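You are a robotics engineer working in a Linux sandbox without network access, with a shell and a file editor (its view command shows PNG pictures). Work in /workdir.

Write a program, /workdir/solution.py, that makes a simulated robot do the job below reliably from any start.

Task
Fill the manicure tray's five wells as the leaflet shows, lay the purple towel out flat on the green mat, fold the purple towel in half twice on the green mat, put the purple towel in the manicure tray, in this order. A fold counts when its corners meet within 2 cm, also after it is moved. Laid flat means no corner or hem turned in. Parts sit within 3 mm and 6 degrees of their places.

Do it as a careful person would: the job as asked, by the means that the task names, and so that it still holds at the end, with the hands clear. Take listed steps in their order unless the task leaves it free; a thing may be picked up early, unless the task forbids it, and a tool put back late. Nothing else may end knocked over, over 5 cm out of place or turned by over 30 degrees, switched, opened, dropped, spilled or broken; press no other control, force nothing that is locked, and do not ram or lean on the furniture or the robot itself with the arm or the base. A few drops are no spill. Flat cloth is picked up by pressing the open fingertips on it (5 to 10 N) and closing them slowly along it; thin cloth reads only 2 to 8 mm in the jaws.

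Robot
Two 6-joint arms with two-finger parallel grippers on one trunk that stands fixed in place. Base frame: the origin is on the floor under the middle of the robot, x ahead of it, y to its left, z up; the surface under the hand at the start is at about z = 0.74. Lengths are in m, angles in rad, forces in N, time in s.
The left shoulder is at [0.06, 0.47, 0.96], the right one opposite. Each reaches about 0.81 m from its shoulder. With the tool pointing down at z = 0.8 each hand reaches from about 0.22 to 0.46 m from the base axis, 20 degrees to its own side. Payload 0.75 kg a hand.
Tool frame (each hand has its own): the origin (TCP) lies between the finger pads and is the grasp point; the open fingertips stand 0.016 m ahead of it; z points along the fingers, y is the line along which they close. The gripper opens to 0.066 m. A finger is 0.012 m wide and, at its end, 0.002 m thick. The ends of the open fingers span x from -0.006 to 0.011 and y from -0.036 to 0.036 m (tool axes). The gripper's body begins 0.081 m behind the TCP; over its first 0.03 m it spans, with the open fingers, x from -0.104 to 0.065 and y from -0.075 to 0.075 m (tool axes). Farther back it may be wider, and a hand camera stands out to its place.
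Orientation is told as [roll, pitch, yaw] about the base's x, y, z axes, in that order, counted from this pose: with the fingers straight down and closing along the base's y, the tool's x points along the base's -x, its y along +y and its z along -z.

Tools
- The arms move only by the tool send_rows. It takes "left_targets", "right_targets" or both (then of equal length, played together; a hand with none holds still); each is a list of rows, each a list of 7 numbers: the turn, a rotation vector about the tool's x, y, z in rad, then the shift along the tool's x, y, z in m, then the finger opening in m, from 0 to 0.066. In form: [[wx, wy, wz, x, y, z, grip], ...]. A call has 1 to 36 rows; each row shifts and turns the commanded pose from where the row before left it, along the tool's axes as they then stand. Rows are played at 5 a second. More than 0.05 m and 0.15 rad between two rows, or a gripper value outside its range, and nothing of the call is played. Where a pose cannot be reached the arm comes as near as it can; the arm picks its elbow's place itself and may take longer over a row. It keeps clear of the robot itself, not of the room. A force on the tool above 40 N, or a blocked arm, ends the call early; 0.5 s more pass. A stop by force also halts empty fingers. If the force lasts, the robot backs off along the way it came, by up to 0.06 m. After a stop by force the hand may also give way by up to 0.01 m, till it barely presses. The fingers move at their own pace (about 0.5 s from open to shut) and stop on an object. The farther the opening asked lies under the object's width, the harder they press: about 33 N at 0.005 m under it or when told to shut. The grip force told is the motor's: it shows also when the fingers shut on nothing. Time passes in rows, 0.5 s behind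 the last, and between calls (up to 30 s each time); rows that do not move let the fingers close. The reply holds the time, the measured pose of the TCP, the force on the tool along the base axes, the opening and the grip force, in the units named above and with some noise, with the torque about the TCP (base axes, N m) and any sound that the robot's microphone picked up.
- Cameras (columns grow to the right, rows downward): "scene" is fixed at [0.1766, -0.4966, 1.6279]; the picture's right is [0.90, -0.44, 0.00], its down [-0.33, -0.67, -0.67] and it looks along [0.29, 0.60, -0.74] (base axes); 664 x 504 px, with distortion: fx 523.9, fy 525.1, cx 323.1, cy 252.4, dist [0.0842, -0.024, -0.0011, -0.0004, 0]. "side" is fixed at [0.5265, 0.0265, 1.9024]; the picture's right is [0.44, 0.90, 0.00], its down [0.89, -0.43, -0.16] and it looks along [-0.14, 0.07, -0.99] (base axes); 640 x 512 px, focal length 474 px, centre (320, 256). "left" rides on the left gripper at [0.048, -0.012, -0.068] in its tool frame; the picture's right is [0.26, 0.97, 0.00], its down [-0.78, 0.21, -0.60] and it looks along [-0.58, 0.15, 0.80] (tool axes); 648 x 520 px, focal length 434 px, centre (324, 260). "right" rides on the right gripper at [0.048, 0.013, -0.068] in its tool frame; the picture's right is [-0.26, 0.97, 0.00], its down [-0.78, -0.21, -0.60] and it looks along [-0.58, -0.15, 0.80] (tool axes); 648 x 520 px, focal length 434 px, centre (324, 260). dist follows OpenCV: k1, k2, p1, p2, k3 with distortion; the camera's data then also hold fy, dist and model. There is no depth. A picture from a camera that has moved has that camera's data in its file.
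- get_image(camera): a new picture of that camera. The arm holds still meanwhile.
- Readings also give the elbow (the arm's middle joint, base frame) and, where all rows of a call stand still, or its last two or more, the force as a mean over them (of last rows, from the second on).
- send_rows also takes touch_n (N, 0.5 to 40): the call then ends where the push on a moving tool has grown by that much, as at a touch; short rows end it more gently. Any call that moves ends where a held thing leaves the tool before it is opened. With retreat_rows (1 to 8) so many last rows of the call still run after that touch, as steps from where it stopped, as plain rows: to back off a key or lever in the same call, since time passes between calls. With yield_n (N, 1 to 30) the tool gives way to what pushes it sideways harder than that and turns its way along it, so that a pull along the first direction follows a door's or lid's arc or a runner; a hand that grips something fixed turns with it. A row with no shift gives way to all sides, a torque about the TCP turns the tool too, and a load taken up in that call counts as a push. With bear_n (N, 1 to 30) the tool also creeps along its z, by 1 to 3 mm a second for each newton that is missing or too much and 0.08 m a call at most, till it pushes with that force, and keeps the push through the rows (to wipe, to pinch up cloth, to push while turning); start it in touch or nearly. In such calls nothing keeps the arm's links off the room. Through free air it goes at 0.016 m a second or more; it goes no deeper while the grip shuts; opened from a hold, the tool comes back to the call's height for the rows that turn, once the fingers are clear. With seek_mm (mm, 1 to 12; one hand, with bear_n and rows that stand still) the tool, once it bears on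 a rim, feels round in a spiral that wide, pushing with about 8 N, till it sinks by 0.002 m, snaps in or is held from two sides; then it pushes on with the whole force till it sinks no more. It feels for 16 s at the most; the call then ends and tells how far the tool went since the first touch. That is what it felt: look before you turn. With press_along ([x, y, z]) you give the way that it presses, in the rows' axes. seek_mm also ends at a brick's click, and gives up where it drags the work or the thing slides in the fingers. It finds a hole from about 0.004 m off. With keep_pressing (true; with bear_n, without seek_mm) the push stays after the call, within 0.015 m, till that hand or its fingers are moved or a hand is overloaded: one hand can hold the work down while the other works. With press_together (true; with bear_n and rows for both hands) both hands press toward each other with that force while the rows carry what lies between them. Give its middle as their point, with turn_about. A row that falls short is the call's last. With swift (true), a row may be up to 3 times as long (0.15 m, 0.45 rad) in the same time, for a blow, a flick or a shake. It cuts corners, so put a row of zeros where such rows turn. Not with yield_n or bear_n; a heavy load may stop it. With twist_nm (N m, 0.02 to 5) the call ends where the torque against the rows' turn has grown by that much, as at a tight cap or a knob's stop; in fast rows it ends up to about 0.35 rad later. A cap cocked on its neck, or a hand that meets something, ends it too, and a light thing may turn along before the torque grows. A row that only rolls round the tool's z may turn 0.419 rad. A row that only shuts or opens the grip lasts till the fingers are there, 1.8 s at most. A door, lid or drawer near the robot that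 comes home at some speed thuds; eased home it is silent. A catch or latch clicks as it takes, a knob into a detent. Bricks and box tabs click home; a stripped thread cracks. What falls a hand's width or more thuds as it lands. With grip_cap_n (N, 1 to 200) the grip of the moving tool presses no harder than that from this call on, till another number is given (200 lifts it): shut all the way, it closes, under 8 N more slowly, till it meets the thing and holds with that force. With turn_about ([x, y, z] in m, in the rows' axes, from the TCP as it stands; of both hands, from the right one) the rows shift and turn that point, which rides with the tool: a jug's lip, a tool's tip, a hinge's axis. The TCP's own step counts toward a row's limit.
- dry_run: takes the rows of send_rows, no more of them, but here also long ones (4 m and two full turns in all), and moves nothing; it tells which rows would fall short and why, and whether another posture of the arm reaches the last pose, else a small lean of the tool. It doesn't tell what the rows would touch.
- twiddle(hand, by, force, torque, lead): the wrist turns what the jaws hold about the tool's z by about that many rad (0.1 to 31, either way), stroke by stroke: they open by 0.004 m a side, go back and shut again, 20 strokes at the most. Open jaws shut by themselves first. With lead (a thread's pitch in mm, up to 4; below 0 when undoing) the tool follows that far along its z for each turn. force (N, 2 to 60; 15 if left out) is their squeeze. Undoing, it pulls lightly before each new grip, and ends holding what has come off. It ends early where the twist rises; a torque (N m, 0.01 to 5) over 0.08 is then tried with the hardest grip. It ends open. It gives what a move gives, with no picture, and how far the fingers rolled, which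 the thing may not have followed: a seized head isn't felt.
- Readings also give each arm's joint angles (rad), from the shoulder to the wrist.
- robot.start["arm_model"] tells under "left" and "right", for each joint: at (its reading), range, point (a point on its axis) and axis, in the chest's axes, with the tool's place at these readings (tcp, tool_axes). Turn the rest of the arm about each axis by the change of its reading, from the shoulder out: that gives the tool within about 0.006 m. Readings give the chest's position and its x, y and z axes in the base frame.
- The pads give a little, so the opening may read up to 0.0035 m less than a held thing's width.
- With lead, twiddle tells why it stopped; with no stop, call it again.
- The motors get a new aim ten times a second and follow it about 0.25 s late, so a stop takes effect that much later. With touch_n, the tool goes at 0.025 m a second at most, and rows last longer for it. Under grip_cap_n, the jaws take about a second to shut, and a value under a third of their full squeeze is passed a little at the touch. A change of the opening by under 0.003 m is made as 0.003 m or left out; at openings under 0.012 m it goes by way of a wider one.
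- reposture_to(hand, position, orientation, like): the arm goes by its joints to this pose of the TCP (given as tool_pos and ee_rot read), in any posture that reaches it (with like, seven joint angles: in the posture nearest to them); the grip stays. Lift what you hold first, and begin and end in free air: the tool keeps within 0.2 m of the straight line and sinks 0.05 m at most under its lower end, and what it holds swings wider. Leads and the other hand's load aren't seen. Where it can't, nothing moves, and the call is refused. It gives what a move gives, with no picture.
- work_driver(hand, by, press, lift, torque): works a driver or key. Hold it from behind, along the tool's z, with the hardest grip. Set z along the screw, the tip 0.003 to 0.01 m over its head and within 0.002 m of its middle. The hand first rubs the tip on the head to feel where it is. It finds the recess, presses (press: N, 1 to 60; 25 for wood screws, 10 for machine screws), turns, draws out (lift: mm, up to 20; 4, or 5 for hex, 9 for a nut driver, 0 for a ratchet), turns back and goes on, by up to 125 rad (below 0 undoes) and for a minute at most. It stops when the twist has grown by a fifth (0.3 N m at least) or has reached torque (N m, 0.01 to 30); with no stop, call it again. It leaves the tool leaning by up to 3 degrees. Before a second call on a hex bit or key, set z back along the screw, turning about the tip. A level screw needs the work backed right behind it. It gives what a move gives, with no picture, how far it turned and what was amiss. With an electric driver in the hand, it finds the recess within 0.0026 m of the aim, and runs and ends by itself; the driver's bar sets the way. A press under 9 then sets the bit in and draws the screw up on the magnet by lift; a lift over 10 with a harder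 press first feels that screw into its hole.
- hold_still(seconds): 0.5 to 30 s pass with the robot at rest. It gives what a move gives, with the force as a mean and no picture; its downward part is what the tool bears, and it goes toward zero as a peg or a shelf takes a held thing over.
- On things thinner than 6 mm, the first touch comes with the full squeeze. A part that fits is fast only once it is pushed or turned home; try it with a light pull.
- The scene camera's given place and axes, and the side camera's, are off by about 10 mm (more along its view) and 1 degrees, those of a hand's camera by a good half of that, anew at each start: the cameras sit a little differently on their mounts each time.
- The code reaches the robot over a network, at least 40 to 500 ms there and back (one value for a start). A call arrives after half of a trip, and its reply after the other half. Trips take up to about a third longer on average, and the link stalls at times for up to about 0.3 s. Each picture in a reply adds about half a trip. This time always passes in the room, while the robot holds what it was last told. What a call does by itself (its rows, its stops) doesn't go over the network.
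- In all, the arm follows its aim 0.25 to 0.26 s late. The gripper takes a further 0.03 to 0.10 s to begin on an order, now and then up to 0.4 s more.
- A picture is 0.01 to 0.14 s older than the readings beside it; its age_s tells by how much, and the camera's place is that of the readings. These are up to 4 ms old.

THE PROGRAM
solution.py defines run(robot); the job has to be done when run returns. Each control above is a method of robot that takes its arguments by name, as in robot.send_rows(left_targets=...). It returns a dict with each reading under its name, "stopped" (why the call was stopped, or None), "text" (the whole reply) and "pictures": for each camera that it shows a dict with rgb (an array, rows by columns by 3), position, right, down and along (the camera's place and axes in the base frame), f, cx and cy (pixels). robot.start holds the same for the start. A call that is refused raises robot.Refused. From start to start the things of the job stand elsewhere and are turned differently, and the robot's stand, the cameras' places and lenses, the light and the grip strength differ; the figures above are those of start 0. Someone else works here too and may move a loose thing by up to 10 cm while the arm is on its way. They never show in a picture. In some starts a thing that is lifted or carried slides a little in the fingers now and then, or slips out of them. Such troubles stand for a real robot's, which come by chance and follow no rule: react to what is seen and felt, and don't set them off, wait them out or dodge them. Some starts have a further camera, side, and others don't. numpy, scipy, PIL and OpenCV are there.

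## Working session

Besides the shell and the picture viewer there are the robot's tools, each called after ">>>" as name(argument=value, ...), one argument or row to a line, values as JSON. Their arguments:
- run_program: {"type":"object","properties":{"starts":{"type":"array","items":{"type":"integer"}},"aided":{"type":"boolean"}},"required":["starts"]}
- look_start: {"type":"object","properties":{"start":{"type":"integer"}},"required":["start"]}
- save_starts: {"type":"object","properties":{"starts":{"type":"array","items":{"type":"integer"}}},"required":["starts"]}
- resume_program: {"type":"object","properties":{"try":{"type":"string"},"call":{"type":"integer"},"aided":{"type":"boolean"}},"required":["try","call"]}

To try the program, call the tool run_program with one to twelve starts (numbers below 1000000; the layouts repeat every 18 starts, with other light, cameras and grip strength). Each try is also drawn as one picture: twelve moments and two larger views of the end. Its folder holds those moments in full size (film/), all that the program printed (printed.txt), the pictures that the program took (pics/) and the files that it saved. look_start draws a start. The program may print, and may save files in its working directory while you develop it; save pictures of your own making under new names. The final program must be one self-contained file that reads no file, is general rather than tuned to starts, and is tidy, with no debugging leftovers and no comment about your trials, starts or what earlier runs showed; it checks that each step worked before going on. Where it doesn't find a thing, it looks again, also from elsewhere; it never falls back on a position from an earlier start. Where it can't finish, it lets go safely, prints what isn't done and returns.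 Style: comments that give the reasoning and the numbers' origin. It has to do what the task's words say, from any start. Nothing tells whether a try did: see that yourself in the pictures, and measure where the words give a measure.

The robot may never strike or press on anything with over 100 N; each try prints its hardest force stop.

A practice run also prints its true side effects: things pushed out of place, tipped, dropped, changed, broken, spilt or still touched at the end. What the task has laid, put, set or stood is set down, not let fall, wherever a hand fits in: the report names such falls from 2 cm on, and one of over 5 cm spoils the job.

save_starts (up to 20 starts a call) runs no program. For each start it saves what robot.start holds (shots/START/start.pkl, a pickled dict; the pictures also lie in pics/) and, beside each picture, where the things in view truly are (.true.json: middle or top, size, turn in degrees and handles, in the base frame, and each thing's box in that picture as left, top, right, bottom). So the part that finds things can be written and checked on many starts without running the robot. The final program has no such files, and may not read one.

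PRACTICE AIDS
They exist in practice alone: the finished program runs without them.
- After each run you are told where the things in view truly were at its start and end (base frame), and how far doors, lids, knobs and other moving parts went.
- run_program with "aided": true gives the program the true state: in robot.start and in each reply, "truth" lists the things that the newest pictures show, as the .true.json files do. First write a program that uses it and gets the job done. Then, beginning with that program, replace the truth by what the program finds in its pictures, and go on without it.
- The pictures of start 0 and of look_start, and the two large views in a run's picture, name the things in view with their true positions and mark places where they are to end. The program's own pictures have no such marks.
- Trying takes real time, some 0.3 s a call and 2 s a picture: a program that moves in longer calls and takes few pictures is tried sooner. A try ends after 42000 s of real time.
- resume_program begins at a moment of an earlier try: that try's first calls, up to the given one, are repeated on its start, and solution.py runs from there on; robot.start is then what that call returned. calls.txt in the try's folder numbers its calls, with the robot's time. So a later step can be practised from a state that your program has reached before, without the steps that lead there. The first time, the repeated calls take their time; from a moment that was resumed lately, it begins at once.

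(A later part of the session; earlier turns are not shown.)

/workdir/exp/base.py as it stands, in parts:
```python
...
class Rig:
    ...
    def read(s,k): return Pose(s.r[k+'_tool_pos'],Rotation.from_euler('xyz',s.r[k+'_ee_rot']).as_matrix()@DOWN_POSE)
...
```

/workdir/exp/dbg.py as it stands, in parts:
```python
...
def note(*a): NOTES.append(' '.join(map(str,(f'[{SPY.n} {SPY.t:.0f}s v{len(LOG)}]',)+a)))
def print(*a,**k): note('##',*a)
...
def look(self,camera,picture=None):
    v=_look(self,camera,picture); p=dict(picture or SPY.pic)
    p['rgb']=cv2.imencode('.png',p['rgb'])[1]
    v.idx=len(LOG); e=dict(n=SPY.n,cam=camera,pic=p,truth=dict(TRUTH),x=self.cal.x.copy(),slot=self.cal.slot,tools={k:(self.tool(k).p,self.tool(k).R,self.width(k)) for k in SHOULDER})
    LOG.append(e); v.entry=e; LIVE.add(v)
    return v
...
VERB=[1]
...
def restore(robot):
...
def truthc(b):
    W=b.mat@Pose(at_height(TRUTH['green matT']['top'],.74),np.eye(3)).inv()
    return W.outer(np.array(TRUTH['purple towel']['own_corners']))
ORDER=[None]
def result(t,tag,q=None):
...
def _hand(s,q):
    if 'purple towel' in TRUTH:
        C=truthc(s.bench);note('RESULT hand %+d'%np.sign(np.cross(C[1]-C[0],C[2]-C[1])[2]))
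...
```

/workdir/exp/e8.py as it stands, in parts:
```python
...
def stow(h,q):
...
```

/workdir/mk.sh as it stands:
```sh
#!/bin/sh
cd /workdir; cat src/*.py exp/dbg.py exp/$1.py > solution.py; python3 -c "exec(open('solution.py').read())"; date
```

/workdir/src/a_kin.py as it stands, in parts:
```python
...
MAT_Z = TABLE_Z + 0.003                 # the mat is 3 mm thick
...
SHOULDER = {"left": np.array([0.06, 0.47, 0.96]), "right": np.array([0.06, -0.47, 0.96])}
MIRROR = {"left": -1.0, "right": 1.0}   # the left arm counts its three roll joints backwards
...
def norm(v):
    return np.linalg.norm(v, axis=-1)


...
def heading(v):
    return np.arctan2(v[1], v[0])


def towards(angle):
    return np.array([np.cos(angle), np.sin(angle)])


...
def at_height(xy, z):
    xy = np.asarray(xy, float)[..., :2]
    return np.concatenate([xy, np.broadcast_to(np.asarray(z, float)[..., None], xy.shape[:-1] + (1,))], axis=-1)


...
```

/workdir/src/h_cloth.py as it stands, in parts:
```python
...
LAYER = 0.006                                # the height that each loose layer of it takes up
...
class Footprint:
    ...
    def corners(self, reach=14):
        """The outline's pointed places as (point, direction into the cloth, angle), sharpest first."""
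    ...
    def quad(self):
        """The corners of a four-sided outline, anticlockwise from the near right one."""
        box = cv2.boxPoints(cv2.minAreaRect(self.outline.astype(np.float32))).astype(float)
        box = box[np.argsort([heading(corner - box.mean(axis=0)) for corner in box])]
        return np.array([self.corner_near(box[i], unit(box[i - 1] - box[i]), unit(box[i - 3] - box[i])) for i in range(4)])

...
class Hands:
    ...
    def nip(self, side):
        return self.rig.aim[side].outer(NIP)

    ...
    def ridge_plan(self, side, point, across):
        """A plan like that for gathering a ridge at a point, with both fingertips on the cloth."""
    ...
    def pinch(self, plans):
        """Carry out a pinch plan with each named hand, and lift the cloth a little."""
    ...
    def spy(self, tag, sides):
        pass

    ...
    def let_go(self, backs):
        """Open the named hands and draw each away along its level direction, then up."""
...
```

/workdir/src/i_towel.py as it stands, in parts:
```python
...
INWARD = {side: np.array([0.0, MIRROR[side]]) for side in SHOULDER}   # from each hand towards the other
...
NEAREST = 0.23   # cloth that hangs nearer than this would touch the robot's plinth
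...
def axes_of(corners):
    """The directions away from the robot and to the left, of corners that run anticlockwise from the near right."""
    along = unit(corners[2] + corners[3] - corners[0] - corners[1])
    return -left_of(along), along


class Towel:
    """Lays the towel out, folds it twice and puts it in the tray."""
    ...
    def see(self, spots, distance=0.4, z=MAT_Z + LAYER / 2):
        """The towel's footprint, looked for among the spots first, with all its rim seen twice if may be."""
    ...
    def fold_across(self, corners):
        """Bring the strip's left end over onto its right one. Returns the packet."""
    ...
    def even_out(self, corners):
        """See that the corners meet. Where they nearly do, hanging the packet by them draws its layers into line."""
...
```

```bash
cd /workdir && python3 - < exp/f2.py | cut -c1-200; grep -n "SKEW" runs/042_start5/solution.py | head -3
```

```text
065_11 358 +1 f1 4,1 10,1 w 8.1 7.7 6.6 6.4 down z -1 x 453 hiB [ 23  17 -19] nip-B2 [ 43  -9 -23] B [ 5 18] B2-A [  3 -13] z [19 25]
065_14 384 +1 f1 3,1 5,3 w 10.6 8.1 7.3 7.3 down z 4 x 468 hiB [ 18  49 -30] nip-B2 [ 48  13 -23] B [ 1 15] B2-A [ 6 -4] z [16 24]
065_17 489 -1 f1 5,2 6,2 w 8.9 8.5 7.6 7.3 down z -1 x 377 hiB [  5   5 -11] nip-B2 [ 49 -14 -16] B [ 3 15] B2-A [-7 -5] z [24 26]
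065_17 666 -1 f1 6,-2 8,3 w 7.3 7.3 6.6 6.4 down z 0 x 379 hiB [ 2  1 -9] nip-B2 [ 45 -12 -25] B [ 6 17] B2-A [-5 -6] z [24 29]
065_28 424 +1 f1 9,0 6,3 w 9.8 6.5 6.2 6.2 down z 4 x 415 hiB [ 13  63 -14] nip-B2 [ 45  37 -21] B [ 1 16] B2-A [ 0 -7] z [20 28]
065_32 494 -1 f1 0,0 8,3 w 11.9 7.0 5.5 5.5 down z 5 x 459 hiB [ 10  -2 -13] nip-B2 [ 45 -15 -19] B [ 8 16] B2-A [ 0 -7] z [21 28]
065_34 432 +1 f1 2,-3 5,-1 w 11.9 9.3 9.6 9.0 down z 7 x 403 hiB [ 17  18 -11] nip-B2 [ 51   2 -18] B [ 2 23] B2-A [ 22 -22] z [18 31]
065_34 659 -1 f1 3,-2 3,1 w 7.8 6.4 6.1 6.1 down z 7 x 403 hiB [ 17  28 -31] nip-B2 [ 50   3 -27] B [ 5 17] B2-A [  6 -20] z [16 32]
065_34 933 -1 f1 3,1 4,4 w 11.9 7.8 5.2 5.2 down z 7 x 398 hiB [ 26  20 -20] nip-B2 [ 46  -7 -20] B [ 9 22] B2-A [ 3 -8] z [20 38]
065_7 417 +1 f1 9,-5 2,-5 w 10.2 9.2 9.0 9.2 down z 5 x 390 hiB [ 10   5 -11] nip-B2 [ 52  -4 -17] B [ 8 22] B2-A [ 2 -2] z [26 28]
065_7 602 -1 f1 8,3 8,7 w 6.8 6.2 6.2 6.0 down z 5 x 379 hiB [ 11  39 -13] nip-B2 [ 47  24 -26] B [ 6 16] B2-A [-2 -8] z [16 27]
066_36 424 -1 f1 5,0 8,2 w 11.0 9.1 8.9 9.1 down z 4 x 380 hiB [  5   6 -11] nip-B2 [ 38 -16 -22] B [ 5 17] B2-A [-4 -6] z [25 30]
066_36 630 -1 f1 10,0 6,3 w 10.1 7.7 7.2 6.7 down z 5 x 381 hiB [  5   8 -15] nip-B2 [ 46 -11 -26] B [ 5 18] B2-A [-6 -5] z [17 30]
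066_36 791 +1 f1 5,-4 8,2 w 7.9 6.0 6.2 4.8 down z 5 x 380 hiB [15 11 -8] nip-B2 [ 49  10 -23] B [14 31] B2-A [ 2 -9] z [23 33]
066_36 988 -1 f1 5,3 12,3 w 8.6 6.7 6.7 6.7 down z 5 x 375 hiB [22  1 13] nip-B2 [ 41 -12  -3] B [19 27] B2-A [-6 -8] z [21 31]
066_38 419 -1 f1 4,2 5,5 w 10.6 9.9 9.7 9.7 down z 2 x 463 hiB [-10  -6  19] nip-B2 [ 34 -23   6] B [ -2 -16] B2-A [4 9] z [29 29]
066_38 569 -1 f1 4,0 2,0 w 6.9 6.2 6.0 6.0 down z 2 x 464 hiB [  8 -10  -6] nip-B2 [ 48 -13 -13] B [ 0 33] B2-A [ -2 -11] z [20 30]
066_38 748 +1 f1 -1,-2 5,3 w 10.8 9.0 7.1 7.1 down z 2 x 458 hiB [ 18  52 -28] nip-B2 [ 44  25 -28] B [-2 18] B2-A [ 14 -21] z [23 25]
066_38 924 +1 f1 3,-3 7,-1 w 9.2 8.3 8.5 8.3 down z 2 x 459 hiB [  4   8 -15] nip-B2 [ 54  12 -20] B [ 0 35] B2-A [ 4 -5] z [21 27]
066_39 559 +1 f1 3,-2 1,-1 w 9.7 7.9 4.3 4.3 down z 4 x 455 hiB [  8  45 -10] nip-B2 [ 49  24 -15] B [ 2 24] B2-A [10  0] z [22 29]
066_39 941 -1 f1 4,5 1,5 w 7.6 6.5 5.0 4.7 down z 4 x 454 hiB [  8  -7 -16] nip-B2 [ 42 -17  -5] B [-21  51] B2-A [ 41 -17] z [20 38]
066_39 1115 +1 f1 5,-6 4,-1 w 9.7 7.6 7.6 7.6 down z 4 x 460 hiB [ 24  23 -11] nip-B2 [51 -7 -8] B [ 6 25] B2-A [22 -5] z [26 28]
066_40 496 +1 f1 6,-2 3,2 w 9.8 8.8 8.9 8.9 down z 6 x 405 hiB [15 15 -3] nip-B2 [ 48  -2 -13] B [ 8 25] B2-A [8 8] z [27 38]
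066_40 686 +1 f1 3,-3 -4,-2 w 8.4 6.2 6.2 4.6 down z 6 x 421 hiB [ 33  34 -24] nip-B2 [53 -8 -9] B [-5 21] B2-A [-6  2] z [24 29]
066_40 879 +1 f1 4,-4 4,-3 w 8.2 7.0 6.4 6.5 down z 6 x 394 hiB [17 53 -7] nip-B2 [ 40  31 -18] B [ 3 27] B2-A [ 7 12] z [20 30]
066_41 407 -1 f1 3,3 5,6 w 7.3 5.5 5.1 5.1 down z 4 x 405 hiB [-1 22  1] nip-B2 [ 36  30 -27] B [ 3 15] B2-A [-5 -6] z [18 23]
066_41 616 +1 f1 1,-3 2,-1 w 8.6 7.1 6.2 6.0 down z 5 x 410 hiB [ 1 75 -9] nip-B2 [ 28  36 -24] B [-5 25] B2-A [ 14 -14] z [19 29]
066_41 842 -1 f1 5,-2 2,-1 w 7.9 4.6 4.4 4.4 down z 5 x 404 hiB [  9  17 -18] nip-B2 [ 44  -2 -27] B [ 4 29] B2-A [-3  2] z [23 32]
066_41 1076 -1 f1 3,0 4,8 w 8.9 7.5 7.3 6.4 down z 4 x 402 hiB [15  6  3] nip-B2 [ 42 -15 -16] B [ 4 14] B2-A [ 2 -4] z [27 29]
066_42 404 -1 f1 15,-1 12,2 w 10.1 8.5 6.4 6.4 down z 5 x 385 hiB [11 -2 -7] nip-B2 [ 48 -19 -13] B [ 9 16] B2-A [-4 -2] z [27 28]
066_42 628 -1 f1 -6,5 9,7 w 5.9 5.7 5.7 5.7 down z 5 x 386 hiB [ 18  30 -18] nip-B2 [ 55   8 -20] B [12 13] B2-A [-4 -4] z [25 28]
066_42 863 -1 f1 16,4 18,3 w 7.4 6.3 6.2 6.0 down z 5 x 384 hiB [ 21   3 -17] nip-B2 [ 50 -20 -21] B [15 16] B2-A [-10  -2] z [15 27]
2091:SKEW = 0.4
2313:                                            towards(heading(away) - SKEW)) for side, middle in middles.items()}
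```

```bash
cd /workdir && for r in runs/065_* runs/066_*; do echo "== $r"; grep -h 'RESULT\|##' $r/notes.txt | sed 's/|.*//; s/\[[0-9]* [0-9]*s v[0-9]*\]//; s/RESULT//' | tr -s ' ' | tr '\n' ';' | sed 's/ hand/\n hand/g' | cut -c1-420; echo; done
```

```text
== runs/065_start11

 hand +1; fold1 A 4,1 B 10,1 ; fold2 A 10,1 B 6,18 B-A 5,-4 SPREAD 19 ; measured 18.2; stow A 90,1 B 10,11 B-A -36,-10 SPREAD 90 ; measured 17.9; ## Done: the wells are filled, and the towel lies folded in the tray.;

== runs/065_start14

 hand +1; fold1 A 3,1 B 5,3 ; fold2 A 3,1 B 1,15 B-A 6,3 SPREAD 15 ; measured 17.1; stow A 5,5 B -8,13 B-A 7,-4 SPREAD 16 ; measured 17.2; ## Done: the wells are filled, and the towel lies folded in the tray.;

== runs/065_start17
 ## towel: the move was stopped: stopped in row 4 (left
 hand): the held thing left the tool; the commanded pose is now the measured one;
 hand -1; fold1 A 5,2 B 6,2 ; fold2 A 6,2 B 3,15 B-A -5,3 SPREAD 15 ; measured 15.8; ## towel: not all of its layers are in the fingers;
 hand -1; fold1 A 6,-2 B 8,3 ; fold2 A 6,-1 B 6,17 B-A -2,2 SPREAD 18 ; measured 20.2; ## towel: not all of its layers are in the fingers; ## Not done: laying out, folding and putting away the towel (the towel could not be folded neatly and put in the tray).;

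== runs/065_start28

 hand +1; fold1 A 9,0 B 6,3 ; fold2 A 9,2 B 2,16 B-A 1,1 SPREAD 16 ; measured 16.0; stow A 8,7 B -5,14 B-A -2,-1 SPREAD 15 ; measured 14.9; ## Done: the wells are filled, and the towel lies folded in the tray.;

== runs/065_start32
 ## nail buffer: it did not go down into its well;
 hand -1; fold1 A 0,0 B 8,3 ; fold2 A 1,0 B 8,16 B-A 4,1 SPREAD 18 ; measured 20.0; even A 4,1 B 2,12 B-A 7,-3 SPREAD 12 ; measured 16.3; stow A 4,8 B 0,10 B-A 2,-7 SPREAD 16 ; measured 10.0; ## Done: the wells are filled, and the towel lies folded in the tray.;

== runs/065_start34

 hand +1; fold1 A 2,-3 B 5,-1 ; fold2 A 2,-3 B 6,22 B-A 20,-15 SPREAD 33 ; measured 34.4; ## towel: its corners do not meet;
 hand -1; fold1 A 3,-2 B 3,1 ; fold2 A 4,-1 B 6,17 B-A 8,-12 SPREAD 22 ; measured 27.7; even A 6,6 B -5,11 B-A 6,-26 SPREAD 35 ; measured 35.2; ## towel: its corners do not meet;
 hand -1; fold1 A 3,1 B 4,4 ; fold2 A 4,1 B 10,21 B-A 8,3 SPREAD 24 ; measured 28.0; even A 5,9 B 5,9 B-A 8,-12 SPREAD 21 ; measured 11.2; stow A -1,10 B -1,11 B-A 8,-12 SPREAD 24 ; measured 20.1; ## towel: its corners have come apart in the tray; ## Not done: laying out, folding and putting away the towel (the towel could not be folded neatly and put in the tray).;

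== runs/065_start7

 hand +1; fold1 A 9,-5 B 2,-5 ; fold2 A 9,-5 B 9,22 B-A 7,9 SPREAD 24 ; measured 26.6; ## towel: it does not lie neatly folded;
 hand -1; fold1 A 8,3 B 8,7 ; fold2 A 9,2 B 7,16 B-A 2,0 SPREAD 17 ; measured 17.0; stow A 3,7 B 3,10 B-A 2,-5 SPREAD 14 ; measured 12.4; ## Done: the wells are filled, and the towel lies folded in the tray.;

== runs/066_start36

 hand -1; fold1 A 5,0 B 8,2 ; fold2 A 6,0 B 5,17 B-A -1,3 SPREAD 18 ; measured 17.1; stow A 14,-3 B -3,14 B-A -12,-2 SPREAD 21 ; ## towel: its corners cannot be made out;
 hand -1; fold1 A 10,0 B 6,3 ; fold2 A 9,-2 B 6,18 B-A -3,4 SPREAD 19 ; ## towel: its corners cannot be made out;
 hand +1; fold1 A 5,-4 B 8,2 ; fold2 A 5,-4 B 16,30 B-A 10,6 SPREAD 34 ; measured 33.5; ## towel: its corners do not meet;
 hand -1; fold1 A 5,3 B 12,3 ; fold2 A 5,3 B 20,26 B-A 3,6 SPREAD 33 ; measured 40.4; ## towel: its corners do not meet; ## Not done: laying out, folding and putting away the towel (the towel could not be folded neatly and put in the tray).;

== runs/066_start37
 ## Not done: filling the wells, and laying out, folding and putting away the towel (the pink polish could not be put in its well).;

== runs/066_start38

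 hand -1; fold1 A 4,2 B 5,5 ; fold2 A 4,2 B 3,16 B-A 3,1 SPREAD 16 ; measured 16.1; ## towel: its bottom layer was left behind;
 hand -1; fold1 A 4,0 B 2,0 ; fold2 A 5,0 B 1,33 B-A -1,6 SPREAD 33 ; ## towel: its corners cannot be made out;
 hand +1; fold1 A -1,-2 B 5,3 ; ## towel: it does not lie neatly folded;
 hand +1; fold1 A 3,-3 B 7,-1 ; ## towel: it does not lie neatly folded; ## Not done: laying out, folding and putting away the towel (the towel could not be folded neatly and put in the tray).;

== runs/066_start39

 hand -1; ## towel: the move was stopped: stopped in row 8 (left
 hand): the arm was blocked (upper arm on something outside); the commanded pose is now the measured one;
 hand +1; fold1 A 3,-2 B 1,-1 ; fold2 A 2,-3 B 4,24 B-A 12,12 SPREAD 28 ; measured 28.4; ## towel: it does not lie neatly folded;
 hand -1; fold1 A 4,5 B 1,5 ; ## towel: it does not lie neatly folded;
 hand +1; fold1 A 5,-6 B 4,-1 ; fold2 A 5,-6 B 7,25 B-A 25,7 SPREAD 34 ; measured 36.7; ## towel: its corners do not meet; ## Not done: laying out, folding and putting away the towel (the towel could not be folded neatly and put in the tray).;

== runs/066_start40

 hand +1; fold1 A 6,-2 B 3,2 ; fold2 A 5,-2 B 9,25 B-A 13,20 SPREAD 37 ; measured 46.9; ## towel: its corners do not meet; ## towel: that part of the towel is out of reach;
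 hand +1; fold1 A 3,-3 B -4,-2 ; fold2 A 3,-3 B -5,21 B-A -8,12 SPREAD 27 ; measured 26.9; ## towel: the move was stopped: stopped in row 3 (left
 hand): the arm was blocked (forearm on the other arm); the commanded pose is now the measured one;
 hand +1; fold1 A 4,-4 B 4,-3 ; fold2 A 4,-4 B 5,27 B-A 11,25 SPREAD 42 ; measured 41.2; ## towel: its corners do not meet; ## Not done: laying out, folding and putting away the towel (the towel could not be folded neatly and put in the tray).;

== runs/066_start41

 hand -1; fold1 A 3,3 B 5,6 ; fold2 A 4,3 B 4,15 B-A -3,2 SPREAD 15 ; ## towel: its corners cannot be made out;
 hand +1; fold1 A 1,-3 B 2,-1 ; ## towel: it does not lie neatly folded;
 hand -1; fold1 A 5,-2 B 2,-1 ; fold2 A 6,-4 B 7,29 B-A 1,17 SPREAD 33 ; measured 33.0; ## towel: its corners do not meet;
 hand -1; fold1 A 3,0 B 4,8 ; fold2 A 3,0 B 5,14 B-A 5,3 SPREAD 15 ; measured 14.1; stow A 0,8 B 3,11 B-A 9,-1 SPREAD 13 ; ## towel: its corners cannot be made out; ## Not done: laying out, folding and putting away the towel (the towel could not be folded neatly and put in the tray).;

== runs/066_start42
 ## towel: the move was stopped: stopped in row 2 (right
 hand): the force on the tool passed its limit at 40 N (the readings are from after the stop); the commanded pose is now the measured one;
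 hand -1; fold1 A 15,-1 B 12,2 ; fold2 A 15,-1 B 9,16 B-A 0,6 SPREAD 18 ; measured 19.8; ## towel: its bottom layer was left behind;
 hand -1; fold1 A -6,5 B 9,7 ; fold2 A -5,7 B 11,14 B-A 1,3 SPREAD 18 ; measured 29.7; ## towel: its corners do not meet;
 hand -1; fold1 A 16,4 B 18,3 ; fold2 A 15,2 B 15,16 B-A -2,6 SPREAD 22 ; ## towel: its corners cannot be made out; ## Not done: laying out, folding and putting away the towel (the towel could not be folded neatly and put in the tray).;
```

```bash
cd /workdir && cat exp/e16.py | cut -c1-260; cat queue.txt; grep -h CKPT runs/065_start7/notes.txt runs/065_start11/notes.txt runs/066_start40/notes.txt runs/066_start41/notes.txt| tr '\n' ' '; cat res.sh; ls runs/065_start7
```

```text
@spied
def run(robot):
    VERB.clear()
    L=open('/workdir/queue.txt').read().strip().split('\n');open('/workdir/queue.txt','w').write('\n'.join(L[1:]));note('VAR',L[0]);OFF,ST=eval(L[0])
    b,tag,ex=restore(robot);t=Towel(b);h=t.hands;rig=b.rig;q=ex['q'];k='left'
    c,way=q[0],unit(q[2]-q[0])
    def say(tag):
        rig.look('right');D=(truthc(b)[TRUTH['order']]-at_height(c,.74))*1000;D[:,:2]=D[:,:2]@np.array([way,left_of(way)]).T
        n=(rig.tool(k).outer(NIP)-at_height(c,.74))*1000
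        note(tag,'w%.1f'%(rig.width(k)*1000),'nip %d,%d,%d'%(n[:2]@way,n[:2]@left_of(way),n[2]),'F',rig.reply[k+'_contact_force'],*[','.join('%d'%round(x) for x in d) for d in D])
    plan=h.pinch_plan(k,c+OFF*way,way,4,.25);o=plan.opening
    R=turn(.012/o*at_height(left_of(plan.across),0.))@plan.wide.R;pin=c+(OFF+.05)*way;note('off',wrap(heading(plan.across)-heading(way)),R[2])
    T=[h.astride(at_height(pin+plan.across*(d-w*o),MAT_Z+rise),plan.across,R,w*o,roll) for w,d,rise,roll in ST]
    b.travel({k:T[0].shifted(UP*.09),'right':b.hub('right')},TABLE_Z+.16,grips={k:o});rig.creep({k:T[0].shifted(UP*.03)},[.5,1.]);z=h.press_down({k:T[0]},.03)[k];say('down')
    rig.follow({k:[x.shifted(UP*z) for x in T[1:]]},.002,grips={k:0},grip_cap_n=200,rest=3);say('shut')
    h.holding[k]=wrap(h.yaw(k)-heading(plan.across));rig.trim[k][:]=0
    rig.follow({k:[T[-1].shifted(UP*.045)]},.012)
    t.swing_packet(c,way,[(.105,.12)],step=.018);say('one')
SPYPICS=[]
[278 437s v104] CKPT open_out [348 570s v120] CKPT spread [371 624s v124] CKPT spread [396 678s v128] CKPT fold_lengthwise [417 726s v132] CKPT fold_across [456 797s v138] CKPT even_out [489 869s v145] CKPT open_out [559 996s v161] CKPT spread [582 1053s v165] CKPT fold_lengthwise [602 1098s v169] CKPT fold_across [636 1160s v173] CKPT even_out [642 1173s v176] CKPT stow [269 465s v106] CKPT open_out [311 554s v116] CKPT spread [335 609s v122] CKPT fold_lengthwise [358 654s v128] CKPT fold_across [395 725s v134] CKPT even_out [401 740s v137] CKPT stow [307 531s v112] CKPT open_out [428 775s v140] CKPT spread [449 823s v144] CKPT spread [472 872s v148] CKPT fold_lengthwise [496 928s v154] CKPT fold_across [529 993s v158] CKPT even_out [542 1021s v163] CKPT open_out [576 1093s v171] CKPT open_out [645 1239s v187] CKPT spread [666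 1290s v191] CKPT fold_lengthwise [686 1336s v195] CKPT fold_across [719 1397s v199] CKPT even_out [766 1485s v207] CKPT open_out [837 1627s v223] CKPT spread [859 1674s v227] CKPT fold_lengthwise [879 1718s v231] CKPT fold_across [913 1786s v235] CKPT even_out [274 466s v102] CKPT open_out [319 563s v112] CKPT open_out [362 656s v122] CKPT spread [384 710s v126] CKPT fold_lengthwise [407 760s v132] CKPT fold_across [440 823s v136] CKPT even_out [453 851s v141] CKPT open_out [572 1092s v169] CKPT spread [593 1140s v173] CKPT fold_lengthwise [616 1195s v179] CKPT fold_across [656 1274s v185] CKPT open_out [800 1566s v219] CKPT spread [822 1618s v223] CKPT fold_lengthwise [842 1665s v227] CKPT fold_across [875 1725s v231] CKPT even_out [888 1754s v236] CKPT open_out [1007 1993s v264] CKPT spread [1029 2045s v268] CKPT spread [1053 2096s v272] CKPT fold_lengthwise [1076 2151s v278] CKPT fold_across [1109 2216s v282] CKPT even_out [1115 2228s v285] CKPT stow #!/bin/sh
# res.sh n : result lines of the n newest runs
cd /workdir; for d in $(ls runs | tail -$1); do echo $d; grep "RESULT\|Error\|Setback\|##$2" runs/$d/notes.txt | cut -c1-190; done
calls.txt
ckpt_278.pkl
ckpt_348.pkl
ckpt_371.pkl
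ckpt_396.pkl
ckpt_417.pkl
ckpt_456.pkl
ckpt_489.pkl
ckpt_559.pkl
ckpt_582.pkl
ckpt_602.pkl
ckpt_636.pkl
ckpt_642.pkl
film.png
notes.txt
printed.txt
solution.py
```

```bash
cd /workdir && cat src/f_bench.py
```

```text
# ======================================================================================
# The workplace: what stands where, and how a hand gets about in it
# ======================================================================================

TRAVEL_Z = TABLE_Z + 0.22   # a carried bottle clears a standing one at this height of the TCP

# The bench's fixed surroundings in the mat's frame, measured in the scene camera's pictures.
WALL_Y = 0.575              # the wall on the left
TABLE_FRONT = -0.225        # the table's front edge
BOARDS = ((0.19, -0.26, 0.26), (0.135, -1.1, -0.48))   # leaflet stands: front foot x, y from, y to
BOARD_SLOPE, BOARD_HEIGHT = 0.6, 0.27                  # they lean back by 0.6 rad
OTHER_KIT = ((-0.15, -1.1, 0.0), (0.15, -0.565, 0.05))  # someone else's work, to the right
PLINTH = ((-0.3, -0.7, 0.0), (0.18, 0.7, 0.845))       # the robot's own, in the base frame


class Bench:
    """What is known of the things on the table, and the moves that keep clear of them."""

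    def __init__(self, rig):
        self.rig, self.cal = rig, rig.cal
        self.places = {}     # part -> pose of its foot, for the parts that stand or lie about
        self.loads = {}      # side -> (part, its pose in the tool's frame)
        self.heap = None     # search tree of points in the towel, as long as that is only in the way

    @property
    def mat(self):
        return self.cal.frame("mat")

    @property
    def tray(self):
        return self.cal.frame("tray")

    def ground(self, xy):
        """The points of the table, the mat or the tray that lie at these places."""
        points = at_height(xy, TABLE_Z)
        for landmark, size in LANDMARKS.items():
            local = self.cal.frame(landmark).inner(points)[..., :2]
            points[..., 2] = np.where(np.all(np.abs(local) < size[:2] / 2, axis=-1), TABLE_Z + size[2], points[..., 2])
        sunken = box_distance(self.tray.inner(points)[..., :2], *COMPARTMENT) < 0
        points[..., 2] = np.where(sunken, TABLE_Z + TRAY_FLOOR, points[..., 2])
        return points

    # ---- clearance ----

    def gap(self, points, ignore=(), ground=True):
        """The least distance from these points to anything known."""
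        local = self.mat.inner(points)
        gaps = [WALL_Y - local[:, 1], box_distance(local, *OTHER_KIT), box_distance(points, *PLINTH)]
        for foot, y_from, y_to in BOARDS:
            front = (foot - local[:, 0]) * np.cos(BOARD_SLOPE) + local[:, 2] * np.sin(BOARD_SLOPE)
            gaps.append(np.max([front, y_from - local[:, 1], local[:, 1] - y_to, local[:, 2] - BOARD_HEIGHT], axis=0))
        if ground:
            gaps.append(points[:, 2] - MAT_Z)
        if "tray" not in ignore:
            size = LANDMARKS["tray"]
            gaps.append(box_distance(self.tray.inner(points), size * [-0.5, -0.5, 0], size * [0.5, 0.5, 1]))
        gaps += [part.distance(pose.inner(points)) for part, pose in self.places.items() if part not in ignore]
        if self.heap is not None:   # soft, and known only by a hull that is too large
            gaps.append(0.004 + self.heap.query(points, distance_upper_bound=0.04)[0])
        return float(np.min(gaps))

    def room(self, side, tool, width=OPEN, ignore=(), touching=False):
        """The gap round the arm at a pose; with `touching`, the fingertips may be on the ground."""
        body, jaws = arm_points(side, tool), jaw_points(width)
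        if side in self.loads and self.loads[side][0] not in ignore:
            part, held = self.loads[side]
            jaws = np.vstack([jaw_points(part.grip_width), held.outer(part.skin)])
        return min(self.gap(body, ignore), self.gap(tool.outer(jaws), ignore, ground=not touching))

    def apart(self, side, tool, other=None):
        """The gap between this arm at a pose and the other one, where it is or at `other`."""
        other = other or self.rig.aim[OTHER[side]]
        clouds = [np.vstack([arm_points(arm, pose), pose.outer(jaw_points(OPEN))])[::2]
                  for arm, pose in ((side, tool), (OTHER[side], other))]
        return float(cdist(*clouds).min())

    def allows(self, side, tool, spare=0.012):
        return reachable(side, tool, -0.015) and reachable(side, self.cal.reading_for(side, tool), spare)

    # ---- travel ----

    def hub(self, side, yaw=None):
        """A pose in free air in front of the shoulder, where the hand can turn any way."""
        place = SHOULDER[side] + [0.27, MIRROR[side] * 0.10, 0.05]
        return Pose(place, tool_axes(heading(outward(side, place)) if yaw is None else yaw))

    def _swing(self, side, start, end):
        """Poses from start to end with the joints moving evenly, so that none runs into its stop."""
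        first, last = joints_for(side, start), joints_for(side, end)
        path = []
        for share in np.linspace(0, 1, 3 + int(np.abs(last - first).max() / 0.2))[1:-1]:
            pose = joint_frames(side, first + share * (last - first))[2]
            path.append(pose.shifted(UP * max(0.0, min(start.p[2], end.p[2]) - pose.p[2])))
        return path + [end]

    def route(self, side, goal, height=TRAVEL_Z):
        """Up to the travel height, across, and down; by way of the hub where that gives more room."""
        start = self.rig.aim[side]
        up, over = (pose.shifted(UP * max(0.0, height - pose.p[2])) for pose in (start, goal))
        best = None
        for pull in (0.0, 0.3, 0.6, 1.0):
            stops = [up]
            for end in (up, over) if pull else ():
                q, home = joints_for(side, end), joints_for(side, self.hub(side))
                stops.append(joint_frames(side, q + pull * (home - q) * [1, 1, 1, 1, 1, 0])[2])
            path = [pose for a, b in zip(stops, stops[1:] + [over]) for pose in self._swing(side, a, b)]
            room = min(self.room(side, pose) for pose in path[:-1])
            if best is None or room > best[0] + 0.003:
                best = (room, path)
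            if room > min(0.03, self.room(side, up), self.room(side, over)) - 0.002:
                break
        return [up] + best[1] + [goal]

    def low_height(self, side, goal):
        """The lowest travel height at which hand and load keep 2 cm from everything, or nearest to that."""
        def room(height):
            route = self.route(side, goal, height)[1:-1]
            between = [a.blend(b, share) for a, b in zip(route, route[1:]) for share in (0.25, 0.5, 0.75)]
            return min(0.02, *(self.room(side, pose) for pose in route + between))

        best = (-np.inf, None)
        for height in max(self.rig.aim[side].p[2], goal.p[2]) + np.array([0.0, 0.025, 0.05, 0.08, 0.12]):
            best = max(best, (round(room(height), 3), -height))
            if best[0] >= 0.02:
                break
        return -best[1]

    def travel(self, goals, height=TRAVEL_Z, step=0.035, **options):
        routes = {}
        for side, goal in goals.items():
            if side in self.rig.adrift:
                self.rig.move(side, self.route(side, goal, height)[0])
                self.rig.refresh_command(side)
            self.rig.trim[side][:] = 0
            routes[side] = self.route(side, goal, height)
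        count = max(len(route) for route in routes.values())
        routes = {side: route + route[-1:] * (count - len(route)) for side, route in routes.items()}
        if len(routes) == 2 and min(self.apart("left", *pair) for pair in zip(routes["left"], routes["right"])) < 0.05:
            first = max(SHOULDER, key=lambda side: MIRROR[side] * self.rig.aim[side].p[1])   # it is in the other's way
            self.rig.follow({first: routes.pop(first)}, step, **options)
        self.rig.follow(routes, step, **options)

    # ---- looking ----

    def viewpoint(self, side, target, yaw, distance, lean=0.0, other=None):
        """A tool pose that has the target in the gap between the open fingers, or None.

        The hand leans outward by as much more than `lean` as it takes to get there. It keeps
        away from the other hand, if that one's pose is given as `other`.
        """
        window = unit([-0.4, -0.1 * MIRROR[side], 0.9])
        bearing = heading(outward(side, target))
        for extra in np.arange(0, 1.0, 0.07):
            for twist in (0.0, 0.3, -0.3):
                R = tool_axes(yaw + twist, lean + extra, bearing)
                tool = Pose(target - R @ (window * distance + self.cal.told_mount[side].p), R)
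                if (tool.p[0] > 0.2 and self.allows(side, tool) and self.room(side, tool) > 0.035
                        and (other is None or self.apart(side, tool, other) > 0.07)):
                    return tool
        return None

    def fixed_views(self, pictures=None):
        """Pictures of the fixed cameras, leaving out one that is dazzled."""
        views = [self.rig.look(camera, pictures and pictures[camera]) for camera in self.rig.fixed_cameras]
        return [view for view in views if np.median(view.value) < 0.93 and view.paint("green").any()]

    def clutter(self, view):
        """Where the parts are in a view, with a margin."""
        poses = {**self.places, **{part: self.rig.tool(side) @ held for side, (part, held) in self.loads.items()}}
        mask = np.zeros(view.shape, bool)
        for part, pose in poses.items():
            points = pose.outer(part.skin + 0.005 * unit((part.skin - UP * part.height / 2) / [1, 1, 3]))
            if view.pose.inner(points)[:, 2].min() > 0.01:
                mask |= hull_mask(view.shape, view.project(points))
        return grown(mask, 5)

    def mark(self, view, slack=0.02, landmarks=tuple(LANDMARKS)):
        clutter = self.clutter(view)
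        for landmark in landmarks:
            mark_landmark(view, landmark, self.cal.frame(landmark), slack, clutter)

    def find_landmarks_roughly(self):
        pictures = self.rig.robot.start["pictures"]
        views = [self.rig.look(side, pictures[side]) for side in SHOULDER] + self.fixed_views(pictures)
        for yaw in (0.0, 0.8, -0.8, None):
            found = {landmark: search_landmark(views, landmark) for landmark in LANDMARKS}
            if all(place is not None for place in found.values()):
                for landmark, place in found.items():
                    self.cal.put(landmark, place)
                return
            if yaw is not None:
                self.rig.follow({side: [self.hub(side, yaw * MIRROR[side])] for side in SHOULDER}, rest=1)
                views += [self.rig.look(side) for side in SHOULDER] + self.fixed_views()
        raise Setback("the mat or the tray is nowhere to be seen")

    def survey(self):
        """Calibrate by showing both hand cameras the landmarks from many sides. Returns the views."""
        self.find_landmarks_roughly()
        half = LANDMARKS["mat"] / 2
        middle, tray = self.mat.p, self.tray.p
        near_left, far_left, near_right, far_right = (self.mat.outer(half * [x, y, 0]) for y in (1, -1) for x in (-1, 1))
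        # (target, yaw, distance, lean): the yaws and leans vary so that each wrist joint's error shows.
        tour = {"left": [(tray, 1.1, 0.36, 0), (tray, 0.1, 0.40, 0), (tray, 0.0, 0.36, 0.5), (far_left, -0.6, 0.36, 0.3),
                         (middle, -1.2, 0.50, 0.2), (tray, -1.3, 0.34, 0.2), (near_left, -2.3, 0.32, 0),
                         (near_left, -0.6, 0.33, 0), (near_left, 1.2, 0.36, 0)],
                "right": [(middle, 1.2, 0.48, 0.2), (far_right, 0.6, 0.36, 0.3), (near_right, 2.3, 0.30, 0),
                          (far_right, 2.0, 0.36, 0.3), (near_right, 0.9, 0.42, 0.4), (near_right, 0.3, 0.32, 0),
                          (far_right, -0.7, 0.36, 0.3), (near_right, -1.0, 0.34, 0), (near_right, 1.5, 0.38, 0)]}
        views = []
        for stop in range(len(tour["left"])):
            goals = {side: self.viewpoint(side, *tour[side][stop]) or self.hub(side) for side in SHOULDER}
            self.travel(goals, rest=1)
            views += [self.rig.look(side) for side in SHOULDER]
            if stop in (2, 5):
                views += self.fixed_views()
        for side in SHOULDER:
            own = [view for view in views if view.camera == side]
            self.cal.mount[side] = fit_camera_mount(own, self.cal.told_mount[side])
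            for view in own:
                view.hidden[:] = False
                self.rig.hide_fingers(view, OPEN)
        for view in views:
            self.mark(view, 0.08, ["mat"])
        self.cal.adjust(views, [80, 60, 40, 25, 15, 8, 5, 3], learn=False)
        self.find_tray(views)
        for view in views:
            self.mark(view, 0.05)
        self.cal.adjust(views, [80, 60, 40, 25, 15, 8, 5, 3, 2, 1.5, 1.5])
        return views

    def find_tray(self, views):
        place = search_landmark(views, "tray")
        if place is None:
            raise Setback("the tray is nowhere to be seen")
        self.cal.put("tray", turn_wells_forward(views, place))

    def tray_in_place(self, views):
        votes = [tray_votes(view, self.tray, self.clutter(view)) for view in views]
        return sum(np.sum(~vote) for vote in votes) < 30 + 0.08 * sum(map(len, votes))

    def register(self, views):
        """Refine the poses of fresh views by the landmarks' edges. Tells whether the tray is where it was."""
        in_place = self.tray_in_place(views)
        for view in views:
            self.mark(view, landmarks=LANDMARKS if in_place else ["mat"])
        self.cal.loosen("tray", [0.001, 0.001, 0.004])   # it is light, and a part going in may nudge it
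        self.cal.adjust(views, [12, 6, 3, 2, 1.5])
        return in_place

    def sweep(self):
        """Registered pictures of the whole workplace from several sides; follows the tray if it has moved."""
        views = []
        for spot_left, spot_right, yaw in (((0.1, 0.42), (-0.05, -0.05), 0.5), ((-0.12, 0.45), (-0.1, -0.35), -0.4),
                                           ((-0.08, 0.15), (0.0, -0.35), 1.2), ((0.05, 0.42), (-0.1, -0.3), 0.1)):
            self.travel({side: self.viewpoint(side, self.mat.outer([*spot, 0]), yaw * MIRROR[side], 0.4) or self.hub(side)
                         for side, spot in (("left", spot_left), ("right", spot_right)) if side not in self.loads}, rest=1)
            views += [self.rig.look(side) for side in SHOULDER if side not in self.loads]
        views += self.fixed_views()
        if not self.register(views):
            self.find_tray(views)
            for view in views:
                self.mark(view, 0.05)
                view.tray = self.tray
            self.cal.adjust(views, [40, 25, 15, 8, 5, 3, 2, 1.5])
        return views

    def find_heap(self, views):
        """Note where the towel is: in the places that look purple from all sides."""
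        spots = Grid(*WORK_AREA, 0.01).xy.reshape(-1, 2)
        masks = [ndimage.binary_fill_holes(view.paint("purple")) for view in views]
        inside = []
        for z in TABLE_Z + np.arange(0.005, 0.1, 0.01):
            spots = spots[painted_share(views, masks, at_height(spots, z), 3) > 0.85]
            inside += list(at_height(spots, z))
        self.heap = cKDTree(inside) if inside else None
```

```bash
cd /workdir && cat > exp/e17.py <<'EOF'
P=dict(SK=0.,INS=.02,RID=.036,KEEP=1,DY=0.,F2=0,SKL=None,ST=0,TW=0.)
def fold1(self,corners):
    def carry(stops, lean, **options):
        hands.carry({side: [at_height([max(x, NEAREST), end[1]+dy] - INWARD[side] * span / 2, MAT_Z + z) for x, z, dy in stops]
                     for side in SHOULDER}, {side: -sk[side]*P['KEEP']+P['TW'] for side in SHOULDER},
                    {side: 0.3 * INWARD[side] + [lean, 0.0] for side in SHOULDER}, **options)
    hands, mat = self.hands, self.bench.mat.p
    end = np.array([max(mat[0] - 0.025, 0.46), mat[1] + 0.015])
    away, along = axes_of(corners);sk=dict(right=P['SK'],left=P['SK'] if P['SKL'] is None else P['SKL'])
    middles = {"right": corners[:2].mean(axis=0), "left": corners[2:].mean(axis=0)}
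    hands.pinch({side: hands.ridge_plan(side, middle + MIRROR[side] * (P['INS'] * along), towards(heading(away)-sk[side]))._replace(opening=P['RID']) for side, middle in middles.items()})
    span = norm(hands.nip("left") - hands.nip("right")) - 0.003;D=P['DY']
    carry([(corners[:, 0].mean(), 0.16,0), (end[0] - 0.24, 0.175,D)], 0.0, step=0.02, rest=2)
    hands.spy("hung", SHOULDER)
    carry([(end[0] - 0.21, 0.135,D), (end[0] - 0.13, 0.1,D*.6), (end[0] - 0.06, 0.06,D*.3), (end[0], 0.02,0)], -0.5, step=0.012)
    hands.let_go({side: np.array([1.0, 0.0]) for side in SHOULDER})
    strip = self.see(end + [[-0.14, -0.2], [0, -0.2], [0, 0.2], [-0.14, 0.2]], 0.36, MAT_Z + 1.5 * LAYER)
    return strip.quad()
@spied
def run(robot):
    VERB.clear()
    L=open('/workdir/queue.txt').read().strip().split('\n');open('/workdir/queue.txt','w').write('\n'.join(L[1:]));note('RESULT VAR',L[0]);P.update(eval('dict(%s)'%L[0]))
    b,tag,ex=restore(robot);t=Towel(b);q=ex['q']
    ORDER[0]=truthc(b);_hand(t,q)
    q=fold1(t,q);result(t,'fold1',q)
    if P['F2']:
        q=t.fold_across(q)
        if P['F2']>1: t.stow(*t.even_out(q))
SPYPICS=['hung']
EOF
sed -i "s/p\['rgb'\]=cv2.imencode('.png',p\['rgb'\])\[1\]/p['rgb']=cv2.imencode('.jpg',p['rgb'],[cv2.IMWRITE_JPEG_QUALITY,93,cv2.IMWRITE_JPEG_SAMPLING_FACTOR,cv2.IMWRITE_JPEG_SAMPLING_FACTOR_444])[1]/" exp/dbg.py
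python3 -c "
import cv2;print(cv2.__version__,cv2.IMWRITE_JPEG_SAMPLING_FACTOR_444)"
cat > queue.txt <<'EOF'
SK=.2
SK=0
SK=.2,INS=.028
SK=0,DY=.05
EOF
./mk.sh e17
```

```text
4.12.0 1118481
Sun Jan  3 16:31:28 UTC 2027
```

>>> resume_program(
  try="065_start7",
  call=396,
  aided=true,
)

```text
start 7: the program ran to its end; ended at 724 s after 25 calls; force stops 0; side effects: none; picture: runs/067_start7/film.png
truly, at the start (base frame, m): manicure tray middle [0.541, 0.471, 0.751], turned -14.0 degrees; red polish bottle middle [0.299, 0.57, 0.775], turned -10.0 degrees; remover bottle middle [0.32, 0.38, 0.789], turned 49.0 degrees; cuticle cream jar middle [0.29, 0.475, 0.76], turned -85.0 degrees; pink polish bottle middle [0.323, -0.321, 0.775], turned 51.0 degrees; nail buffer block middle [0.353, -0.196, 0.785], turned 99.0 degrees; purple towel middle [0.542, -0.259, 0.763], its own corners [[0.503, -0.16, 0.746], [0.503, -0.293, 0.742], [0.581, -0.371, 0.743], [0.605, -0.119, 0.746]], 27% lying open; green mat top [0.461, 0.07, 0.743], turned 90.0 degrees; manicure tray top [0.51, 0.479, 0.746], turned 76.0 degrees; manicure tray leaflet middle [0.775, 0.07, 0.873], turned -93.0 degrees
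truly, at the end (base frame, m): manicure tray middle [0.539, 0.47, 0.751], turned -14.0 degrees; red polish bottle middle [0.625, 0.391, 0.783], turned -104.0 degrees; remover bottle middle [0.664, 0.542, 0.797], turned -106.0 degrees; cuticle cream jar middle [0.639, 0.442, 0.768], turned 159.0 degrees; pink polish bottle middle [0.613, 0.345, 0.783], turned -105.0 degrees; nail buffer block middle [0.652, 0.493, 0.793], turned 166.0 degrees; purple towel middle [0.402, 0.083, 0.749], its own corners [[0.349, -0.115, 0.746], [0.341, 0.28, 0.746], [0.33, 0.281, 0.749], [0.337, -0.115, 0.747]], 51% lying open; green mat top [0.461, 0.07, 0.743], turned 90.0 degrees; manicure tray top [0.508, 0.478, 0.746], turned 76.0 degrees
[25 724s v8] end real 1080 cpu 3 MB 225
```

```bash
cd /workdir; cat queue.txt; ls runs | tail -2; grep -v hold runs/067_start7/notes.txt | cut -c1-220
```

```text
SK=0
SK=.2,INS=.028
SK=0,DY=.05066_start42
067_start7
[0 0s v0] RESULT VAR SK=.2
[0 0s v0] restored fold_lengthwise 678.0 678.3 0.0
[2 0s v2] RESULT hand +1
[10 692s v2]    down r w35.8 nip[ 466 -111    0] miss[-1 -3 -7] l w35.2 nip[466 238   6] miss[ -3   2 -10] 
[11 698s v2]    shut r w4.0 nip[ 467 -110    1] miss[-3 -4 -7] l w7.2 nip[469 237   6] miss[ -6   3 -11] 
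[12 700s v2]    up r w3.8 nip[ 459 -113   34] miss[ 4 -1 13] l w3.6 nip[459 241  37] miss[ 3 -1 10] 
[15 705s v4]    hung l w3.6 nip[231 262 177] miss[-1 -1  1] r w3.8 nip[232 -89 176] miss[-2 -1  2] 237,-114,49 245,279,42 236,280,42 231,-114,48 open 0.1 top 191
[17 712s v4]    open l w21.6 nip[459 261  25] miss[ 1  0 -2] r w21.6 nip[460 -87  26] miss[ 0 -3 -3] 
[22 720s v6] footprint 0.0590 475,285:75 479,-107:96 330,279:105 340,-111:119 | 349,-115,6 341,280,6 330,281,9 337,-115,7 open 0.51 top 22
[25 724s v8] footprint 0.0584 467,279:90 477,-107:98 332,279:106 338,-109:116 | 349,-115,6 341,280,6 330,281,9 337,-115,7 open 0.51 top 22
[25 724s v8] RESULT fold1 A 12,0 B 11,-1 | 12,2,6 0,2,7 0,398,9 11,397,6 | 147,2 145,396 2,400 turn 1
[25 724s v8] end real 1080 cpu 3 MB 225
```

```bash
cd /workdir && cat > queue.txt <<'EOF'
SK=0
SK=.35
SK=.2,INS=.028
SK=0,DY=.06
SK=.2,RID=.046
SK=0,DY=-.06
EOF
```

```text
(no output)
```

>>> resume_program(
  try="065_start7",
  call=396,
  aided=true,
)

```text
start 7: the program ran to its end; ended at 722 s after 25 calls; force stops 0; side effects: none; picture: runs/068_start7/film.png
truly, at the start (base frame, m): manicure tray middle [0.541, 0.471, 0.751], turned -14.0 degrees; red polish bottle middle [0.299, 0.57, 0.775], turned -10.0 degrees; remover bottle middle [0.32, 0.38, 0.789], turned 49.0 degrees; cuticle cream jar middle [0.29, 0.475, 0.76], turned -85.0 degrees; pink polish bottle middle [0.323, -0.321, 0.775], turned 51.0 degrees; nail buffer block middle [0.353, -0.196, 0.785], turned 99.0 degrees; purple towel middle [0.542, -0.259, 0.763], its own corners [[0.503, -0.16, 0.746], [0.503, -0.293, 0.742], [0.581, -0.371, 0.743], [0.605, -0.119, 0.746]], 27% lying open; green mat top [0.461, 0.07, 0.743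], turned 90.0 degrees; manicure tray top [0.51, 0.479, 0.746], turned 76.0 degrees; manicure tray leaflet middle [0.775, 0.07, 0.873], turned -93.0 degrees
truly, at the end (base frame, m): manicure tray middle [0.539, 0.47, 0.751], turned -14.0 degrees; red polish bottle middle [0.625, 0.391, 0.783], turned -104.0 degrees; remover bottle middle [0.664, 0.542, 0.797], turned -106.0 degrees; cuticle cream jar middle [0.639, 0.442, 0.768], turned 159.0 degrees; pink polish bottle middle [0.613, 0.345, 0.783], turned -105.0 degrees; nail buffer block middle [0.652, 0.493, 0.793], turned 166.0 degrees; purple towel middle [0.402, 0.085, 0.75], its own corners [[0.347, -0.115, 0.746], [0.338, 0.281, 0.746], [0.337, 0.284, 0.751], [0.337, -0.111, 0.747]], 50% lying open; green mat top [0.461, 0.07, 0.743], turned 90.0 degrees; manicure tray top [0.508, 0.478, 0.746], turned 76.0 degrees
[25 722s v8] end real 109 cpu 2 MB 225
```

```bash
cd /workdir; ./res.sh 1 '\|hung'
```

```text
068_start7
[0 0s v0] RESULT VAR SK=0
[2 0s v2] RESULT hand +1
[15 704s v4]    hung l w5.6 nip[231 262 177] miss[-1 -1  1] r w3.6 nip[232 -88 175] miss[-2 -2  3] 243,-112,47 257,278,45 246,284,51 228,-109,48 open 0.12 top 191
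[25 722s v8] RESULT fold1 A 10,-4 B 1,-3 | 9,2,6 -1,6,7 -5,401,11 -4,398,6 | 138,11 140,398 -3,400 turn -0
```

```bash
cd /workdir; cat queue.txt; echo; ls runs | tail -2
```

```text
SK=.35
SK=.2,INS=.028
SK=0,DY=.06
SK=.2,RID=.046
SK=0,DY=-.06
067_start7
068_start7
```

>>> resume_program(
  try="065_start7",
  call=396,
  aided=true,
)

```text
start 7: the program ran to its end; ended at 723 s after 25 calls; force stops 0; side effects: none; picture: runs/069_start7/film.png
truly, at the start (base frame, m): manicure tray middle [0.541, 0.471, 0.751], turned -14.0 degrees; red polish bottle middle [0.299, 0.57, 0.775], turned -10.0 degrees; remover bottle middle [0.32, 0.38, 0.789], turned 49.0 degrees; cuticle cream jar middle [0.29, 0.475, 0.76], turned -85.0 degrees; pink polish bottle middle [0.323, -0.321, 0.775], turned 51.0 degrees; nail buffer block middle [0.353, -0.196, 0.785], turned 99.0 degrees; purple towel middle [0.542, -0.259, 0.763], its own corners [[0.503, -0.16, 0.746], [0.503, -0.293, 0.742], [0.581, -0.371, 0.743], [0.605, -0.119, 0.746]], 27% lying open; green mat top [0.461, 0.07, 0.743], turned 90.0 degrees; manicure tray top [0.51, 0.479, 0.746], turned 76.0 degrees; manicure tray leaflet middle [0.775, 0.07, 0.873], turned -93.0 degrees
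truly, at the end (base frame, m): manicure tray middle [0.539, 0.47, 0.751], turned -14.0 degrees; red polish bottle middle [0.625, 0.391, 0.783], turned -104.0 degrees; remover bottle middle [0.664, 0.542, 0.797], turned -106.0 degrees; cuticle cream jar middle [0.639, 0.442, 0.768], turned 159.0 degrees; pink polish bottle middle [0.613, 0.345, 0.783], turned -105.0 degrees; nail buffer block middle [0.652, 0.493, 0.793], turned 166.0 degrees; purple towel middle [0.401, 0.085, 0.749], its own corners [[0.347, -0.111, 0.746], [0.343, 0.284, 0.747], [0.331, 0.281, 0.747], [0.336, -0.114, 0.746]], 51% lying open; green mat top [0.461, 0.07, 0.743], turned 90.0 degrees; manicure tray top [0.508, 0.478, 0.746], turned 76.0 degrees
[25 723s v8] end real 100 cpu 2 MB 226
```

>>> resume_program(
  try="065_start7",
  call=396,
  aided=true,
)

```text
start 7: the program ran to its end; ended at 719 s after 24 calls; force stops 0; side effects: none; picture: runs/070_start7/film.png
truly, at the start (base frame, m): manicure tray middle [0.541, 0.471, 0.751], turned -14.0 degrees; red polish bottle middle [0.299, 0.57, 0.775], turned -10.0 degrees; remover bottle middle [0.32, 0.38, 0.789], turned 49.0 degrees; cuticle cream jar middle [0.29, 0.475, 0.76], turned -85.0 degrees; pink polish bottle middle [0.323, -0.321, 0.775], turned 51.0 degrees; nail buffer block middle [0.353, -0.196, 0.785], turned 99.0 degrees; purple towel middle [0.542, -0.259, 0.763], its own corners [[0.503, -0.16, 0.746], [0.503, -0.293, 0.742], [0.581, -0.371, 0.743], [0.605, -0.119, 0.746]], 27% lying open; green mat top [0.461, 0.07, 0.743], turned 90.0 degrees; manicure tray top [0.51, 0.479, 0.746], turned 76.0 degrees; manicure tray leaflet middle [0.775, 0.07, 0.873], turned -93.0 degrees
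truly, at the end (base frame, m): manicure tray middle [0.539, 0.47, 0.751], turned -14.0 degrees; red polish bottle middle [0.625, 0.391, 0.783], turned -104.0 degrees; remover bottle middle [0.664, 0.542, 0.797], turned -106.0 degrees; cuticle cream jar middle [0.639, 0.442, 0.768], turned 159.0 degrees; pink polish bottle middle [0.613, 0.345, 0.783], turned -105.0 degrees; nail buffer block middle [0.652, 0.493, 0.793], turned 166.0 degrees; purple towel middle [0.402, 0.084, 0.749], its own corners [[0.348, -0.113, 0.746], [0.341, 0.281, 0.747], [0.331, 0.281, 0.75], [0.337, -0.115, 0.747]], 51% lying open; green mat top [0.461, 0.07, 0.743], turned 90.0 degrees; manicure tray top [0.508, 0.478, 0.746], turned 76.0 degrees
[24 718s v8] end real 84 cpu 2 MB 226
```

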